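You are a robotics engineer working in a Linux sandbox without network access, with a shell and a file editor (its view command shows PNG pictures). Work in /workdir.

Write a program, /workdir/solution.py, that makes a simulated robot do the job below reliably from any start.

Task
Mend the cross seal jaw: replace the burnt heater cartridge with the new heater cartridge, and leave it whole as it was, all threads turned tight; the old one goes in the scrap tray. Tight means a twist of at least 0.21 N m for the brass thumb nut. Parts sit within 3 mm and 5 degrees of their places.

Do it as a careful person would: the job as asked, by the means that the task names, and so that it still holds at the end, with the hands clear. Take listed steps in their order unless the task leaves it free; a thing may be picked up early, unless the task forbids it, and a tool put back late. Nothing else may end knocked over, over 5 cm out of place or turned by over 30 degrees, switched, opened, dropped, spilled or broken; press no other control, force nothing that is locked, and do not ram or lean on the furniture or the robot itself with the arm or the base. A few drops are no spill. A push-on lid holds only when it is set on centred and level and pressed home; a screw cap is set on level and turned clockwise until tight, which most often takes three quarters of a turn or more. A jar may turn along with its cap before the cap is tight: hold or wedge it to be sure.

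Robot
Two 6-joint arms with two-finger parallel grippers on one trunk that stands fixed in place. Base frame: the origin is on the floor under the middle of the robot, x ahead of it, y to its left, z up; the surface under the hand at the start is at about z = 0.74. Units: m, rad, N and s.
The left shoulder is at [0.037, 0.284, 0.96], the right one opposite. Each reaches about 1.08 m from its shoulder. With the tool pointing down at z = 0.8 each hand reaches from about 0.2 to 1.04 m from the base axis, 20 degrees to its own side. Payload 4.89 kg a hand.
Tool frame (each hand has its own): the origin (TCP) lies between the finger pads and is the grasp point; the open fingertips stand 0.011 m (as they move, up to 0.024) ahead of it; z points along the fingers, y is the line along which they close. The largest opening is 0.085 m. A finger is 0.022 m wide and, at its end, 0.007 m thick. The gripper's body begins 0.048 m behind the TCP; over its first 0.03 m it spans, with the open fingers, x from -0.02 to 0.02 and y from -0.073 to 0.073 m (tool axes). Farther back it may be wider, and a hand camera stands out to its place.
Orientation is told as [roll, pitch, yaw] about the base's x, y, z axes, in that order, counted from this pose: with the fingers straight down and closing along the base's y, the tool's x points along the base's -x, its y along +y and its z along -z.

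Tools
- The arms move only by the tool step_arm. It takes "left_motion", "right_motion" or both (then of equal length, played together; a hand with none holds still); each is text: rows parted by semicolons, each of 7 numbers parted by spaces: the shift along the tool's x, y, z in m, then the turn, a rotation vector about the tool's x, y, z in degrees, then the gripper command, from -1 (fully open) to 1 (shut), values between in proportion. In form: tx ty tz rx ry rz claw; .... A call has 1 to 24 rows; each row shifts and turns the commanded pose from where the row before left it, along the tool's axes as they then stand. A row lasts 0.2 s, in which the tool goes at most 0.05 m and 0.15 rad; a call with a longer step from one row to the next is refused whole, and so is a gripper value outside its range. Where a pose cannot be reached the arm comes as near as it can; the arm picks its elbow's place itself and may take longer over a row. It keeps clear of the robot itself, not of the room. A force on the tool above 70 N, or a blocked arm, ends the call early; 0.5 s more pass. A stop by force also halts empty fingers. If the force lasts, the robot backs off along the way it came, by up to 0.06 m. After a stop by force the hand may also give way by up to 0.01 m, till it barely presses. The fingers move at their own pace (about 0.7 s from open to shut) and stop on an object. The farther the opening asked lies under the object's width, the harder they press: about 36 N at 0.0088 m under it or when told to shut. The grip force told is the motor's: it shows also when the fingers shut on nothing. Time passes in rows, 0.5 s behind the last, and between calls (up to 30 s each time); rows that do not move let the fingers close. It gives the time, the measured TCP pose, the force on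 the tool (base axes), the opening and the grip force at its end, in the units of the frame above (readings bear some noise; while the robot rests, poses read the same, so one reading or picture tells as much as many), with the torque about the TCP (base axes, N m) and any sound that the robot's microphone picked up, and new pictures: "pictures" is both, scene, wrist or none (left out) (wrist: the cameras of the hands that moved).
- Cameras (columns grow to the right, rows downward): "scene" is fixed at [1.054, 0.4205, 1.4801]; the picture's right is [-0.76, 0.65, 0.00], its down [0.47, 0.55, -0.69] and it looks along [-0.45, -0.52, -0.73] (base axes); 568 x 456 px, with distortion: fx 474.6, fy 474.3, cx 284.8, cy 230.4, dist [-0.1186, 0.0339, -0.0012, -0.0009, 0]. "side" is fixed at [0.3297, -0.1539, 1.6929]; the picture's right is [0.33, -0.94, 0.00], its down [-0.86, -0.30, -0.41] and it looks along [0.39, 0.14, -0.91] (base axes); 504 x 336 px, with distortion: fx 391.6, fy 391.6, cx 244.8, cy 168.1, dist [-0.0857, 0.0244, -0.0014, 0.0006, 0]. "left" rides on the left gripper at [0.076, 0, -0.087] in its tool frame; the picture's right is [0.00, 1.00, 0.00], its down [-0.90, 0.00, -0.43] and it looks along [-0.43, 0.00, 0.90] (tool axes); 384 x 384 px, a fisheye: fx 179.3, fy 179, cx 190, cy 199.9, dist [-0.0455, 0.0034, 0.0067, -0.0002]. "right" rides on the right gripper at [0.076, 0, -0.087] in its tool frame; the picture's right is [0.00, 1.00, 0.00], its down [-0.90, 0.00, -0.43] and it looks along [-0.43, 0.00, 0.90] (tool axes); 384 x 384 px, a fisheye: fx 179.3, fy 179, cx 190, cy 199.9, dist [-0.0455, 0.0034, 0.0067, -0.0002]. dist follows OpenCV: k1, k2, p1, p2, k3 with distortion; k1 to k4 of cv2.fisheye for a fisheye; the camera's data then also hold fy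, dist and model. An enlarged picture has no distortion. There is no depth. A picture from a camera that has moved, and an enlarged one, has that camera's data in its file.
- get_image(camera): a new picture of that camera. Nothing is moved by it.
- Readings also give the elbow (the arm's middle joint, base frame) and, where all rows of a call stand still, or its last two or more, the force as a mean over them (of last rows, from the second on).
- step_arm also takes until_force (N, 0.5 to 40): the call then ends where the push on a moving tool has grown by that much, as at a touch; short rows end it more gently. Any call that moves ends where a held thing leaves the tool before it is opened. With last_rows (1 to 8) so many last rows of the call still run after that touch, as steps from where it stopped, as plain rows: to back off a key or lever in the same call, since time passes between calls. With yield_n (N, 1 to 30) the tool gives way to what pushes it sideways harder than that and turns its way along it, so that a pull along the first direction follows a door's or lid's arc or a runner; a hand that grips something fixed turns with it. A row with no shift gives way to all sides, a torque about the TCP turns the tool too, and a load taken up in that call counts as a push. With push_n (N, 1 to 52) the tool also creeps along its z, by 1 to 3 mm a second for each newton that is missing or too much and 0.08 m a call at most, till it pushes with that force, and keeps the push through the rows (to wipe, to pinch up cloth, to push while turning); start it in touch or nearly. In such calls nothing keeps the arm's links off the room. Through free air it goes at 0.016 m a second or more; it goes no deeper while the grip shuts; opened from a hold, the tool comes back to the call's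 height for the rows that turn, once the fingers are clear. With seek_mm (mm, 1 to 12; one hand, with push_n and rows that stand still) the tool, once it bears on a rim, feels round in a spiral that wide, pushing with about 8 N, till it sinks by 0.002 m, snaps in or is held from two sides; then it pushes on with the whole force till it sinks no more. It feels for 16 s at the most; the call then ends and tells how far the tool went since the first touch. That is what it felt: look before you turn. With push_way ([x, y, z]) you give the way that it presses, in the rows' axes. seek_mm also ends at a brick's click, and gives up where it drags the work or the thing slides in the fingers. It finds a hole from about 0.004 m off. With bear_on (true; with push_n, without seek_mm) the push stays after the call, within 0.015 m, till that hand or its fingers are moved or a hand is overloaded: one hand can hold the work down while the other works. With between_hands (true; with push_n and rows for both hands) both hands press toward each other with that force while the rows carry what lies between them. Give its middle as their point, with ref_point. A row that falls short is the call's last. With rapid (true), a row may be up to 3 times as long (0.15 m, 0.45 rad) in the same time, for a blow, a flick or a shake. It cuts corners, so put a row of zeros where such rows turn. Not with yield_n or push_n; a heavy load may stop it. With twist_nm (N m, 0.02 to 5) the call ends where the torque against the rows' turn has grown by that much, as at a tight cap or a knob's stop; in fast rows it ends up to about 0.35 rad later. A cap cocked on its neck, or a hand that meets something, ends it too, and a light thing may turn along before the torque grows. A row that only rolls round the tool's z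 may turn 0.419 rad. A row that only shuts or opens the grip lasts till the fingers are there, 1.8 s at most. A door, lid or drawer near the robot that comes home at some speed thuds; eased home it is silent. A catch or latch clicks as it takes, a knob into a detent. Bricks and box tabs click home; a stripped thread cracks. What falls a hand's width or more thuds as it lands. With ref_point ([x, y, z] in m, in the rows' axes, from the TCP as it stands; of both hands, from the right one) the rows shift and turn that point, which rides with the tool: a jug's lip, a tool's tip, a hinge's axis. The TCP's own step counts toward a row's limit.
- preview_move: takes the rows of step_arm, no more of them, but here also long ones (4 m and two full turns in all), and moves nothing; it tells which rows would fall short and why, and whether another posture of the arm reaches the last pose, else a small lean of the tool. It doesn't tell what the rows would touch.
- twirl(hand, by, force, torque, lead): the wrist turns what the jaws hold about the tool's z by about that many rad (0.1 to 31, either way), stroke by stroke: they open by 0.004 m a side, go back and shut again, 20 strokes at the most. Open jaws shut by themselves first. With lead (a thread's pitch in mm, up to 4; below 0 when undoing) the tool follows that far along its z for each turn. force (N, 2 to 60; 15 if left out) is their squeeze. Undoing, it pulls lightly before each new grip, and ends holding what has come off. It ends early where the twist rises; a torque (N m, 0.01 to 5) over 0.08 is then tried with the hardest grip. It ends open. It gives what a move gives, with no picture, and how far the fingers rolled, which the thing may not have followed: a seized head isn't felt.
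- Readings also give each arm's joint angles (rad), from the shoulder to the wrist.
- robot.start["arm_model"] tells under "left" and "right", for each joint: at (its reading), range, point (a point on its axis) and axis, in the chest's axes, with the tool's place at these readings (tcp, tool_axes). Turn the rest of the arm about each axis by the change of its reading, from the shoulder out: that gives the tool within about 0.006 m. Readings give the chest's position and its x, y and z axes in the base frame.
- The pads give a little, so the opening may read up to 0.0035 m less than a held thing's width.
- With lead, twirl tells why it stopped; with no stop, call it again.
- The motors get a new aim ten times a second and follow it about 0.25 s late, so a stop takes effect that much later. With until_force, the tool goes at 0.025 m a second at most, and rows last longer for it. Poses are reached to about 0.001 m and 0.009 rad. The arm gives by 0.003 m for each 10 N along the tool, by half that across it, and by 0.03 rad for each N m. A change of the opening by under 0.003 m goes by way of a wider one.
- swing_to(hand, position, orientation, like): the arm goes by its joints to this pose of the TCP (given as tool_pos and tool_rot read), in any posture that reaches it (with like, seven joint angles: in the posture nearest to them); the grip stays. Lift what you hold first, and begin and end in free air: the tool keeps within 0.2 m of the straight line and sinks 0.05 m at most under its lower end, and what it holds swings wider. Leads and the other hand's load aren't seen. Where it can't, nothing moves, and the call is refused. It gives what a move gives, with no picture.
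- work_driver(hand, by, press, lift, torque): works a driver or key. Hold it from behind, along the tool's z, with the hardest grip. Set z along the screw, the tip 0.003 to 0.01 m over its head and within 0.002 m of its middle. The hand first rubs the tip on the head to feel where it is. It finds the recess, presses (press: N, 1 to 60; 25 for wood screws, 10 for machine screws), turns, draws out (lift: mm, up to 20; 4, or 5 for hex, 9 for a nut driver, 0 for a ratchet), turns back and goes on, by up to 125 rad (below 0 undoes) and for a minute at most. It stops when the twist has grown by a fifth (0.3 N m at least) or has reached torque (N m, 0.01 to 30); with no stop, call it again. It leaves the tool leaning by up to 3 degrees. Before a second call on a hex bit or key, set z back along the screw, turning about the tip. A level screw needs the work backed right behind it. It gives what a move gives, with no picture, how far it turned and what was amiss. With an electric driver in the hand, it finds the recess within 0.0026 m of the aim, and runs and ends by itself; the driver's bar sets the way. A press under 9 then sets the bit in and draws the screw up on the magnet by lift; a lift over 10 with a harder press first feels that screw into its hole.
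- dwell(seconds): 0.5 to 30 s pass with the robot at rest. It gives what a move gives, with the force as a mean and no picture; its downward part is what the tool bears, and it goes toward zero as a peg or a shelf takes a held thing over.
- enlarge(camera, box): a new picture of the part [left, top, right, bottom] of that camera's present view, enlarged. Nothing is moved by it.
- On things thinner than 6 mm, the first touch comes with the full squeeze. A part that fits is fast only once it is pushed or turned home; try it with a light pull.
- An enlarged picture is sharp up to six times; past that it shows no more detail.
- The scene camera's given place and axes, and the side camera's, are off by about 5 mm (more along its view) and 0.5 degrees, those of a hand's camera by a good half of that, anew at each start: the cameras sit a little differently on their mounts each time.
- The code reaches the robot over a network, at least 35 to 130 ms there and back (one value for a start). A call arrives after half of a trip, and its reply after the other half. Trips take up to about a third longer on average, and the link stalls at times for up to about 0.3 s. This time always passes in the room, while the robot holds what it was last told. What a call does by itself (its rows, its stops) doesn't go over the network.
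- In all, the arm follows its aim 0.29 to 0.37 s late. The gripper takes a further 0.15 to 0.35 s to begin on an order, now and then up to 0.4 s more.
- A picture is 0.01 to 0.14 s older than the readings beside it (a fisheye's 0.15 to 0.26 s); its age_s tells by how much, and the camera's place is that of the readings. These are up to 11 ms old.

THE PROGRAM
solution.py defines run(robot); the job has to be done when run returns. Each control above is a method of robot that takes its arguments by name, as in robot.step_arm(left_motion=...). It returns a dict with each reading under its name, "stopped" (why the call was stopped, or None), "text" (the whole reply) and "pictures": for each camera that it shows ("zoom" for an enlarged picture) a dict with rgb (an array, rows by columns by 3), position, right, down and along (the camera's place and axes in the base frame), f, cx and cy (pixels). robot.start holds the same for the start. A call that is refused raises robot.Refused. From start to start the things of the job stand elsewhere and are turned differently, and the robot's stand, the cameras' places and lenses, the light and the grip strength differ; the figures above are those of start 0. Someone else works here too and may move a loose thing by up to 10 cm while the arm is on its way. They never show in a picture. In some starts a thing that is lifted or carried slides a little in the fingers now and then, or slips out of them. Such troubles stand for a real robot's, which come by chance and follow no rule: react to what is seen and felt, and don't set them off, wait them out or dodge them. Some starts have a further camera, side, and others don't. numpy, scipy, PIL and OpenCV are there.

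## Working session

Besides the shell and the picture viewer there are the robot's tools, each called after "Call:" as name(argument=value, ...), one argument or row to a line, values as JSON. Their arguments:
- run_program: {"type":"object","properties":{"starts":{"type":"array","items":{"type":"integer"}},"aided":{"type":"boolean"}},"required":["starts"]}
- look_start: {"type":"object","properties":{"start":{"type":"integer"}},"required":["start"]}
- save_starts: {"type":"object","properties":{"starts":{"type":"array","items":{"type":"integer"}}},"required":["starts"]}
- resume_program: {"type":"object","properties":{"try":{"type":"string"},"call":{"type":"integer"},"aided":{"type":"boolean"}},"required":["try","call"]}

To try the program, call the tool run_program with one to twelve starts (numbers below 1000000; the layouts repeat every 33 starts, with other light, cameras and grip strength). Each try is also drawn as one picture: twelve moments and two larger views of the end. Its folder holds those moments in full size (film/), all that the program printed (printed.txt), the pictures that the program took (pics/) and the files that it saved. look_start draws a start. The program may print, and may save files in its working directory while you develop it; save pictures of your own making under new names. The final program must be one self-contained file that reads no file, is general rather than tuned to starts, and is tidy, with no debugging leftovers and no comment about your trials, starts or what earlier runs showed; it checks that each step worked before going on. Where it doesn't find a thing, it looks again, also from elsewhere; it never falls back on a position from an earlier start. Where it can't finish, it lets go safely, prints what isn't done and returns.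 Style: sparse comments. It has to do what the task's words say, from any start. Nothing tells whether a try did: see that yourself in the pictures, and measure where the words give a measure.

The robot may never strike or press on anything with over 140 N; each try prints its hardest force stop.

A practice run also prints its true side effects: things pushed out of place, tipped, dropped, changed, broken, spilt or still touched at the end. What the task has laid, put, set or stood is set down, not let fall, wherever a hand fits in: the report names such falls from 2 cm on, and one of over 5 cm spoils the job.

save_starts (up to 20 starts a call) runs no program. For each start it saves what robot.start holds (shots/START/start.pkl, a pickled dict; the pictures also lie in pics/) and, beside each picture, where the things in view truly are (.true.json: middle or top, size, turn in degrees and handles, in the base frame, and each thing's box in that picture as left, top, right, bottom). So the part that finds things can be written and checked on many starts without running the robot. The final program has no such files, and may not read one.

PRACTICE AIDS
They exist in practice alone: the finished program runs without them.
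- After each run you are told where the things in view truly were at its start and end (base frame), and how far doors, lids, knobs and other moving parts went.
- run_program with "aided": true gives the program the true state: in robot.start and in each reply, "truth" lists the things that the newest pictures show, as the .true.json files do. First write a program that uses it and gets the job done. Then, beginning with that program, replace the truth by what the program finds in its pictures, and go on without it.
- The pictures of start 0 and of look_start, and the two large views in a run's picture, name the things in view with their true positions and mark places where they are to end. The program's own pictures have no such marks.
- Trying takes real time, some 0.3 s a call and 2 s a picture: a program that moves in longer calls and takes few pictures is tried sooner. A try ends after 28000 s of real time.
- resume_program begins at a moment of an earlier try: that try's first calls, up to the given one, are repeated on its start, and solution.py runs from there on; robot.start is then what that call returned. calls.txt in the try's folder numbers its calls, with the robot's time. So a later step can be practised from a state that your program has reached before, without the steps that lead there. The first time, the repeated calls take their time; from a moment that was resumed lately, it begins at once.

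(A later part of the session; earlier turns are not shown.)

View /workdir/view/a.png

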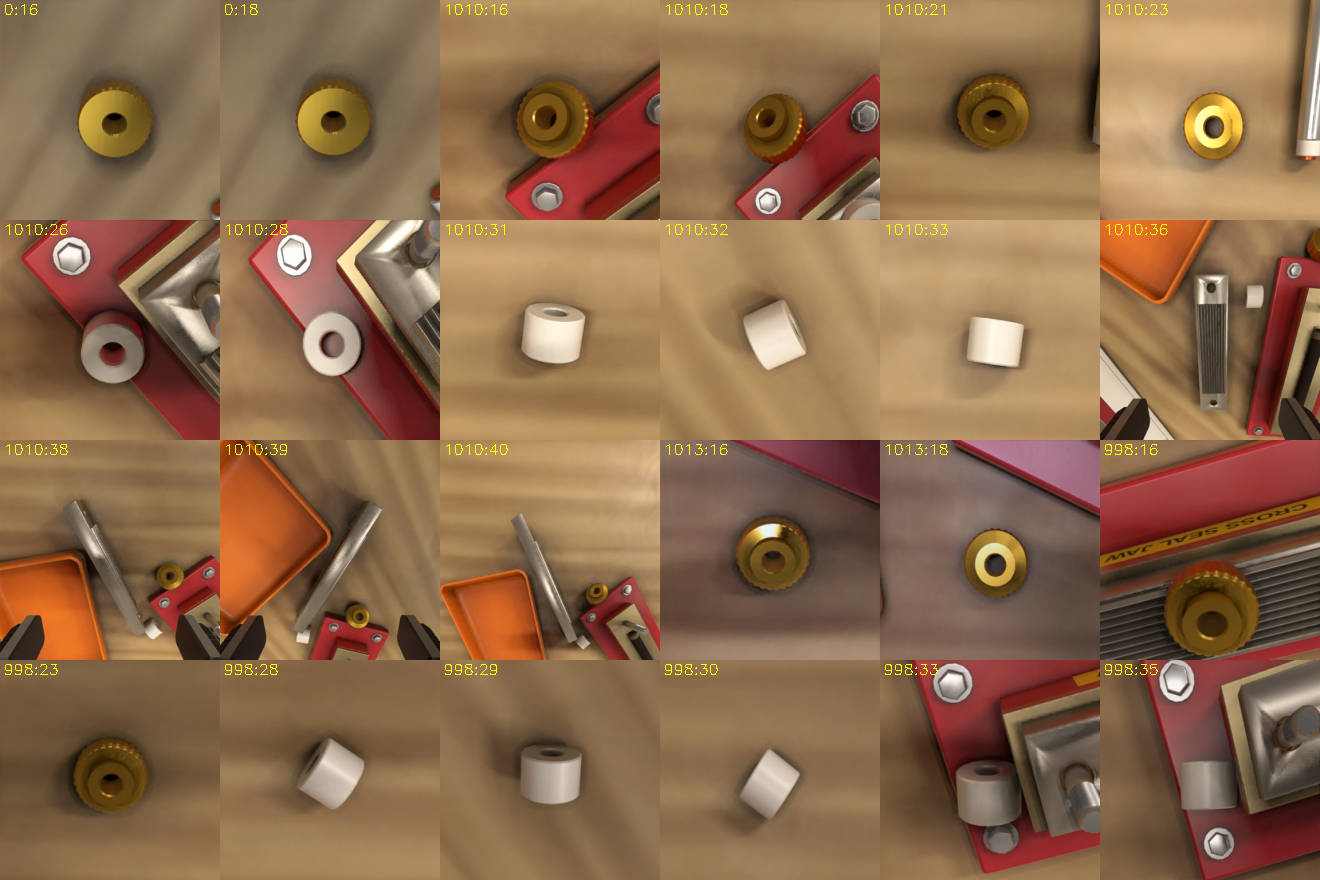

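```bash
cd /workdir; wc -l dev/main.py; sed -n 1,420p dev/main.py
```

```text
1039 dev/main.py
"""Replaces the heater cartridge of a cross seal jaw.

A pose is x, y, z, yaw in the base frame, with z at the thing's underside.
"""
from collections import namedtuple
from contextlib import suppress
from itertools import permutations

import cv2
import numpy as np
from scipy import ndimage
from scipy.spatial.transform import Rotation as Rot

TABLE = 0.74
HOVER = TABLE + 0.13
LOW = TABLE + 0.044
CAMERA = np.array([0.076, 0, -0.087])
DOWN = np.diag([-1.0, 1.0, -1.0])
TIP = 0.0239
REACH = 0.915
APART = 0.22
BLOCK_TOP = 0.036
STUD = 0.068
STUD_TOP = 0.08
THREAD = 0.0082
PITCH = 0.00125
STROKE = 5.9
TWIST = 0.35
PROBES = [(0, 0), (1.7, 0), (-1.7, 0), (0.9, 1.5), (-0.9, -1.5), (0.9, -1.5), (-0.9, 1.5),
          (3.4, 0), (-3.4, 0), (2.6, 1.5), (-2.6, -1.5), (2.6, -1.5), (-2.6, 1.5)]
CELL = 0.005
GRID = np.stack(np.meshgrid(np.arange(0.35, 1.1, CELL), np.arange(-0.45, 0.65, CELL), [TABLE], indexing='ij'), -1)[:, :, 0]
VANTAGES = [(0.70, 0.12, 1.06), (0.82, 0.20, 1.05), (0.72, -0.08, 1.05), (0.76, 0.38, 1.05), (0.56, 0.15, 1.05)]

norm = np.linalg.norm


class Failed(Exception):
    """The job cannot go on."""


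class Retry(Exception):
    """A step went wrong and may be begun again."""


class Lost(Retry):
    """A part did not stay in the hand."""

    def __init__(self, thing, how):
        super().__init__('the %s %s' % (thing.name, how))
        self.thing = thing


def rz(angle):
    return Rot.from_rotvec([0, 0, angle]).as_matrix()


def nearest(angle, to=0.0, period=np.pi):
    return to + (angle - to + period / 2) % period - period / 2


def placed(points, pose):
    return points @ rz(pose[3]).T + pose[:3]


def among(cells, point):
    return (norm(cells[..., :2] - point[:2], axis=-1) < CELL).any()


def box(length, width, low, high):
    return np.array([[x * length / 2, y * width / 2, z] for x in (-1, 1) for y in (-1, 1) for z in (low, high)])


def drum(radius, low, high):
    t = np.linspace(0, 2 * np.pi, 40, endpoint=False)
    return np.vstack([np.c_[radius * np.cos(t), radius * np.sin(t), np.full(40, z)] for z in (low, high)])


def roller(radius, length):
    return drum(radius, -length / 2, length / 2)[:, ::-1] + [0, 0, radius]


# body is the convex shape seen in that colour, to within blur; grip is the TCP's height over the underside
Kind = namedtuple('Kind', 'colour body length width height grip blur', defaults=[0.0012])
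JAW = Kind('red', box(0.22, 0.09, 0.0045, 0.012), 0.22, 0.09, 0.012, 0.046)
TRAY = Kind('orange', box(0.178, 0.118, 0.003, 0.031), 0.18, 0.12, 0.032, None, 0.002)
NUT = Kind('brass', drum(0.0148, 0.006, 0.017), 0.03, 0.03, 0.017, 0.026)
BUSH = Kind('grey', drum(0.011, 0.0005, 0.0155), 0.022, 0.022, 0.016, 0.0265)
BAR = Kind('grey', box(0.16, 0.034, 0.0135, 0.014), 0.16, 0.034, 0.017, 0.0265)
NEW = Kind('grey', roller(0.0054, 0.0945) + [0, 0, 0.0006], 0.1, 0.012, 0.012, 0.0256, 0.002)
BURNT = Kind('dark', roller(0.0058, 0.08), 0.1, 0.012, 0.012, 0.0256, 0.002)


class Thing:
    def __init__(self, name, kind, home=None, fitted=False):
        self.name, self.kind, self.fitted = name, kind, fitted
        self.home = None if home is None else np.array(home)
        self.pose, self.askew, self.missed = None, False, []
        self.slim = kind.width < 0.02

    def goes_low(self):
        """A cartridge is held by the very fingertips, so it is carried just over the block and round the studs."""
        return self.slim and not self.askew

    def misses_at(self, pose):
        return sum(norm(pose[:2] - place) < 0.008 for place in self.missed)

    def distance(self, points):
        """From the thing's footprint."""
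        local = np.abs((points - self.pose[:3]) @ rz(self.pose[3]))[..., :2]
        return norm(np.maximum(local - [self.kind.length / 2, self.kind.width / 2], 0), axis=-1)


# Seeing

class View:
    def __init__(self, pic, hand):
        self.pic, self.pos, self.rot, self.width = pic, hand.pos, hand.rot, hand.width
        self.rgb = pic['rgb'].astype(np.float32) + 4
        self.set_mount(hand.mount)
        if hand.wood is None:
            hand.wood = np.median(self.rgb[60:220, 100:280], (0, 1))
        tint = np.log(self.rgb / hand.wood)
        table = np.ptp(tint, axis=-1) < 0.15
        self.wood = np.median(self.rgb[table], 0) if table.mean() > 0.1 else hand.wood

    def set_mount(self, mount):
        self.calibrated = mount.any()
        self.eye = self.pos + self.rot @ (CAMERA + mount[:3])
        self.axes = Rot.from_rotvec(self.rot @ mount[3:]).apply([self.pic[k] for k in ('right', 'down', 'along')])

    def pixels(self, points):
        pic = self.pic
        x, y, z = np.moveaxis((points - self.eye) @ self.axes.T, -1, 0)
        if pic.get('model') == 'fisheye':
            r = np.hypot(x, y) + 1e-9
            t = np.arctan2(r, z)
            k = t * np.polyval([*pic['dist'][::-1], 1], t * t) / r
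        else:
            k = 1 / np.maximum(z, 1e-3)
        return np.stack([pic['f'] * k * x + pic['cx'], pic.get('fy', pic['f']) * k * y + pic['cy']], -1)

    def sees(self, points):
        """Which points lie in the picture and not behind the fingers."""
        uv = self.pixels(points)
        ok = ((uv > 2) & (uv < np.array(self.rgb.shape[1::-1]) - 3)).all(-1)
        if self.pic.get('model') == 'fisheye':
            ok &= np.hypot(uv[..., 0] - self.pic['cx'], uv[..., 1] - self.pic['cy']) < 0.97 * self.pic['f']
        eye = (self.eye - self.pos) @ self.rot
        x, y, z = np.moveaxis((points - self.eye) @ self.rot, -1, 0)
        x = np.minimum(x, -1e-9)
        enter = (0.0125 - eye[0]) / x
        leave = np.minimum(np.minimum((-0.012 - eye[0]) / x, 1), (0.025 - eye[2]) / np.maximum(z, 1e-9))
        depth = eye[2] + enter * z
        between = (np.abs(eye[1] + leave * y) < self.width / 2 - 0.001) & (depth > -0.025)
        return ok & ((enter > 1) | (depth > 0.026) | between)

    def likeness(self, colour):
        """About 1 where a pixel has that colour and 0 on the table."""
        r, g, b = np.moveaxis(self.rgb / self.wood, -1, 0)
        red, yellow, grey = (r - g) / (r + g) / 0.25, (g - b) / (g + b) / 0.22, (b - r) / (b + r) / 0.19
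        dark = (0.8 - (r + g + b) / 3) / 0.4
        value = {'red': red - np.maximum(yellow, 0),
                 'orange': np.minimum(red * 1.5, yellow * 1.5),
                 'brass': yellow - np.maximum(2 * red - 0.8, 0),
                 'grey': grey,
                 'dark': dark,
                 'any': np.max([red, yellow, grey], 0)}[colour]
        return np.clip(value, -0.2, 1.2)

    @staticmethod
    def sample(image, uv):
        uv = uv.astype(np.float32)
        return cv2.remap(image, uv[..., 0], uv[..., 1], cv2.INTER_LINEAR, borderMode=cv2.BORDER_REPLICATE)


def outline(view, body, pose):
    """Points of a convex body along its outline in the picture, and the outward directions there."""
    uv = view.pixels(placed(body, pose))
    hull = cv2.convexHull(uv.astype(np.float32), returnPoints=False)[:, 0]
    after = np.roll(hull, -1)
    side = uv[after] - uv[hull]
    length = norm(side, axis=1) + 1e-9
    end = np.cumsum(length)
    at = np.linspace(0, end[-1], 160, endpoint=False)
    i = np.searchsorted(end, at)
    back = ((end[i] - at) / length[i])[:, None]
    return back * body[hull[i]] + (1 - back) * body[after[i]], side[i][:, ::-1] * [1, -1] / length[i, None]


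def behind_jaw(points, eye):
    """Which points of the plate the parts above it may hide, in the jaw's frame."""
    hit = np.zeros(len(points), bool)
    for z in np.arange(0.014, 0.09, 0.006):
        x, y, _ = np.abs(points + (eye - points) * ((z - points[:, 2]) / (eye[2] - points[:, 2]))[:, None]).T
        hit |= (x < 0.09) & (y < 0.023) if z < 0.055 else np.hypot(x - STUD, y) < 0.018
    return hit


class Edges:
    """Where a thing's colour ends in a picture, searched within span of its expected outline."""

    def __init__(self, view, kind, pose, span):
        points, normal = outline(view, kind.body, pose)
        seen = view.sees(placed(points, pose))
        if kind is JAW:
            seen &= ~behind_jaw(points, (view.eye - pose[:3]) @ rz(pose[3]))
        if kind is BUSH:
            seen &= points[:, 2] > 0.015  # its glossy wall mirrors the table
        uv = view.pixels(placed(points, pose))
        scale = view.pic['f'] / ((pose[:3] - view.eye) @ view.axes[2])
        reach = np.clip(span * scale, 2.5, 60)
        steps = np.arange(-reach - 2, reach + 2.01, 0.5)
        across = view.sample(view.likeness(kind.colour), uv[:, None] + normal[:, None] * steps[:, None])
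        fall = -ndimage.gaussian_filter1d(across, 2.0, axis=1, order=1, mode='nearest')
        best = 4 + np.argmax(fall[:, 4:-4] * (1 - 0.4 * (steps[4:-4] / reach) ** 2), 1)
        a, b, c = (fall[np.arange(len(best)), best + k] for k in (-1, 0, 1))
        shift = steps[best] + np.clip(0.25 * (c - a) / np.maximum(2 * b - a - c, 1e-6), -0.5, 0.5)
        good = seen & (b > 0.035)
        axis = np.diff(view.pixels(placed(np.array([[0, 0, 0], [0.01, 0, 0]]), pose)), axis=0)[0]
        ends = [normal @ axis * way > 0.7 * norm(axis) for way in (-1, 1) if kind.length > 3 * kind.width]
        self.ends = [end[good] / max(end.sum(), 1) for end in ends]
        self.view, self.expected = view, max(seen.sum(), 60)
        self.points, self.found, self.normal = points[good], (uv + normal * shift[:, None])[good], normal[good] / scale

    def miss(self, pose):
        return ((self.view.pixels(placed(self.points, pose)) - self.found) * self.normal).sum(1)

    def quality(self, pose, within):
        """The share of the outline that fits; of a long thing both ends must fit too."""
        miss = np.abs(self.miss(pose))
        return min([(miss < within).sum() / self.expected] + [2 * end @ (miss < 2 * within) for end in self.ends])


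def solve(residual, x, scale, spread):
    """Robust Gauss-Newton; spread is how far from zero each unknown is expected to lie."""
    prior = (0.001 / np.array(spread)) ** 2
    for _ in range(4):
        r = residual(x)
        jac = np.stack([residual(x + d) - r for d in np.eye(len(x)) * 1e-5], 1) / 1e-5
        weighed = jac.T / (1 + (r / scale) ** 2)
        x = x - np.linalg.solve(weighed @ jac + np.diag(prior), weighed @ r + prior * x)
    return x


def fit(view, kind, pose):
    """Lays the thing's outline on the picture: gives its pose and the share of the outline that fits."""
    turn = 1e-6 if kind.length == kind.width else 1
    z, height = pose[2], 1e-7 if view.calibrated or kind.width < 0.05 else 0.003
    for span in (0.008, 0.005, 0.003, 0.002):
        found = Edges(view, kind, pose, span)
        pose = pose + solve(lambda x: found.miss(pose + x), np.zeros(4), span / 3, [0.02, 0.02, height, turn])
    return np.array([*pose[:2], z, pose[3]]), Edges(view, kind, pose, 2 * kind.blur).quality(pose, kind.blur)


def best_fit(view, kind, pose):
    best = fit(view, kind, pose)
    for x, y, turn in np.vstack([np.zeros(3), np.eye(3), -np.eye(3), [[0, 0, 2], [0, 0, -2]]]):
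        if best[1] < 0.9:
            start = best[0] if best[1] > 0.3 else pose
            start = np.r_[placed(np.array([x, y, 0]) * 0.005, start), start[3] + 0.1 * turn * (kind.length > kind.width)]
            best = max(best, fit(view, kind, start), key=lambda result: result[1])
    return best


def calibrate(views, pose):
    """How the camera sits on its mount, from several views of the jaw's plate."""
    def misses(x):
        for view in views:
            view.set_mount(x[4:])
        return np.concatenate([edges.miss(pose + x[:4]) for edges in found])

    x = np.zeros(10)
    for span in (0.008, 0.005, 0.003, 0.002, 0.002):
        found = [Edges(view, JAW, pose + x[:4], span) for view in views]
        x = solve(misses, x, span / 4, [1, 1, 1e-7, 1] + [0.003] * 3 + [0.005] * 3)
    misses(x)
    return x[4:], pose + x[:4], min(edges.quality(pose + x[:4], 0.0007) for edges in found)


def candidates(view, kind, centre, half, level=TABLE):
    """Places where a patch of the thing's shape and colour stands out, as (score, pose)."""
    cell = 0.004 if kind.width > 0.05 else 0.0025
    t = np.arange(-half, half, cell)
    grid = np.stack(np.meshgrid(centre[0] + t, centre[1] + t, [level + 0.7 * kind.height], indexing='ij'), -1)[:, :, 0]
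    uv, seen = view.pixels(grid), view.sees(grid).astype(np.float32)
    own, other, grey = (np.clip(view.sample(view.likeness(c), uv), 0, 1) * seen for c in (kind.colour, 'any', 'grey'))
    around = np.maximum(own, (1 if kind is JAW else 0.5 if level == TABLE else 0.2) * other) + 0.3 * (1 - seen)

    def mean(image, mask):
        return cv2.filter2D(image, -1, (mask / mask.sum()).astype(np.float32), borderType=cv2.BORDER_CONSTANT)

    n = int((np.hypot(kind.length, kind.width) / 2 + 0.02) / cell)
    x, y = np.mgrid[-n:n + 1, -n:n + 1] * cell
    is_round = kind.length == kind.width
    gap = 0.008 if kind.width > 0.05 else 0.003
    best, angle = np.zeros_like(own), np.zeros_like(own)
    for yaw in [0] if is_round else np.radians(np.arange(-90, 90, 6)):
        u, v = x * np.cos(yaw) + y * np.sin(yaw), y * np.cos(yaw) - x * np.sin(yaw)
        along, aside = np.abs(u) - kind.length / 2, np.abs(v) - kind.width / 2
        out = np.hypot(u, v) - kind.width / 2 if is_round else np.maximum(along, aside)
        rim = (out > gap) & (out < gap + 0.008)
        inside = mean(own, (out < 0) & (out > -0.02))
        ends = along > aside
        sides = [mean(around, rim & part) for part in (ends & (u > 0), ends & (u < 0), ~ends & (v > 0), ~ends & (v < 0))]
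        score = inside - 0.5 * np.max(sides, 0) - 0.5 * np.mean(sides, 0)
        angle[score > best] = yaw
        best = np.maximum(best, score)
    best *= mean(grey + 0.7 * (1 - seen), np.ones((int(0.1 / cell),) * 2)) < 0.55
    peaks = np.argwhere((best == ndimage.maximum_filter(best, int(max(0.03, kind.length / 2) / cell))) & (best > 0.2))
    return [(best[i, j], np.array([*grid[i, j, :2], TABLE, angle[i, j]])) for i, j in peaks]


# Moving

class Hand:
    def __init__(self, robot, side):
        self.robot, self.side = robot, side
        self.sign = 1 if side == 'left' else -1
        self.base, self.rest = np.array([0.06, 0.42 * self.sign]), np.array([0.48, 0.36 * self.sign, 1.05])
        self.mount, self.wood, self.lens = np.zeros(6), None, None
        self.held, self.offset, self.claw = None, np.zeros(3), -1.0
        self.yaw, self.lean = 0.0, np.zeros(3)
        self.read(robot.start)
        self.take_measured()

    def read(self, reply):
        self.pos = np.array(reply[self.side + '_tool_pos'])
        self.rot = Rot.from_euler('xyz', reply[self.side + '_tool_rot']).as_matrix() @ DOWN
        self.force = np.array(reply.get(self.side + '_mean force', reply[self.side + '_ft_force']))
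        self.width = reply[self.side + '_width']
        self.wrist = reply[self.side + '_joint angles'][-1]
        self.stopped = reply.get('stopped') or ''
        self.aim_lost = 'measured' in self.stopped or 'out of reach' in reply.get('text', '')

    def measured_yaw(self, near):
        return nearest(np.arctan2(-self.rot[0, 1], self.rot[1, 1]), near, 2 * np.pi)

    def take_measured(self):
        self.aim, self.axes, self.yaw = self.pos.copy(), self.rot.copy(), self.measured_yaw(self.yaw)

    def radius(self, point):
        return norm(np.asarray(point)[..., :2] - self.base, axis=-1)

    def from_other(self, point):
        """The way to a point from where the other hand rests."""
        return point[:2] - self.rest[:2] * [1, -1]

    def reaches(self, point, leaning=False):
        return self.radius(point) < (REACH + 0.07 if leaning else REACH) and norm(self.from_other(point)) > APART

    def within_reach(self, point):
        point = np.array(point, float)
        limit = np.hypot(np.sqrt(0.812 ** 2 - (point[2] - 0.718) ** 2) + 0.1, 0.134) + 0.23 * norm(self.lean)
        point[:2] += self.from_other(point) * max(APART / norm(self.from_other(point)) - 1, 0)
        point[:2] = self.base + (point[:2] - self.base) * min(1, limit / self.radius(point))
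        return point

    def play(self, rows, **options):
        text = ';'.join(' '.join('%.6f' % v for v in (*row, self.claw)) for row in rows)
        self.read(self.robot.step_arm(**{self.side + '_motion': text}, **options))

    def go(self, point=None, yaw=None, step=0.04, turn=0.14, rest=0, **options):
        """Moves in a straight line; False if the move was stopped on the way."""
        point = self.aim if point is None else self.within_reach(point)
        yaw = self.yaw if yaw is None else yaw
        if abs(yaw - self.yaw) > 0.6 and self.axes[2, 2] < -0.999:
            self.roll(yaw - self.yaw)
        tilt = rz(-self.yaw) @ self.axes
        bend = Rot.from_matrix(tilt.T @ Rot.from_rotvec(self.lean).as_matrix() @ DOWN).as_rotvec()
        count = int(np.ceil(max(1, norm(point - self.aim) / step, (abs(yaw - self.yaw) + norm(bend)) / turn)))
        shift, swing = (point - self.aim) / count, (yaw - self.yaw) / count
        for first in range(0, count, 20):
            rows, axes = [], self.axes
            for i in range(first + 1, min(first + 20, count) + 1):
                ahead = rz(self.yaw + swing * (i - first)) @ tilt @ Rot.from_rotvec(bend * i / count).as_matrix()
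                rows.append([*shift @ axes, *Rot.from_matrix(axes.T @ ahead).as_rotvec(degrees=True)])
                axes = ahead
            done = len(rows)
            self.play(rows + [[0] * 6] * (rest if first + 20 >= count else 0), **options)
            if self.stopped:
                done = np.clip((self.pos - self.aim) @ shift / max(shift @ shift, 1e-12), 0, done)
            self.aim, self.axes, self.yaw = self.aim + shift * done, axes, self.yaw + swing * done
            short = norm(self.pos - self.aim) > 0.02
            if self.aim_lost:
                self.take_measured()
            self.check_held()
            if self.stopped or short:
                return False
        return True

    def roll(self, angle, rise=0.0, **options):
        """Turns about the tool's axis, anticlockwise from above; False if stopped on the way."""
        count = int(np.ceil(max(abs(angle), 1e-3) / 0.41))
        wrist = self.wrist
        self.play([[0, 0, -rise, 0, 0, 0]] + [[0, 0, 0, 0, 0, -np.degrees(angle / count)]] * count, **options)
        if self.stopped:
            angle = self.measured_yaw(self.yaw + self.sign * (self.wrist - wrist)) - self.yaw
        self.aim, self.axes, self.yaw = self.aim + [0, 0, rise], self.axes @ rz(-angle), self.yaw + angle
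        if self.aim_lost:
            self.take_measured()
        self.check_held()
        return not self.stopped

    def wind(self, wrist):
        self.roll(self.sign * (wrist - self.wrist))

    def rise(self, by, **options):
        return self.go(self.aim + [0, 0, by], **options)

    def settle(self, point, **options):
        """Goes to a point and takes out what the arm misses it by."""
        point = self.within_reach(point)
        if not self.go(point, **options):
            return False
        for _ in range(3):
            miss, slew = self.pos - point, self.measured_yaw(self.yaw) - self.yaw
            if norm(miss[:2]) < 0.0006 and abs(miss[2]) < 0.001 and abs(slew) < 0.008:
                break
            self.aim, self.axes = self.aim + 0.7 * miss, rz(0.7 * slew) @ self.axes
```

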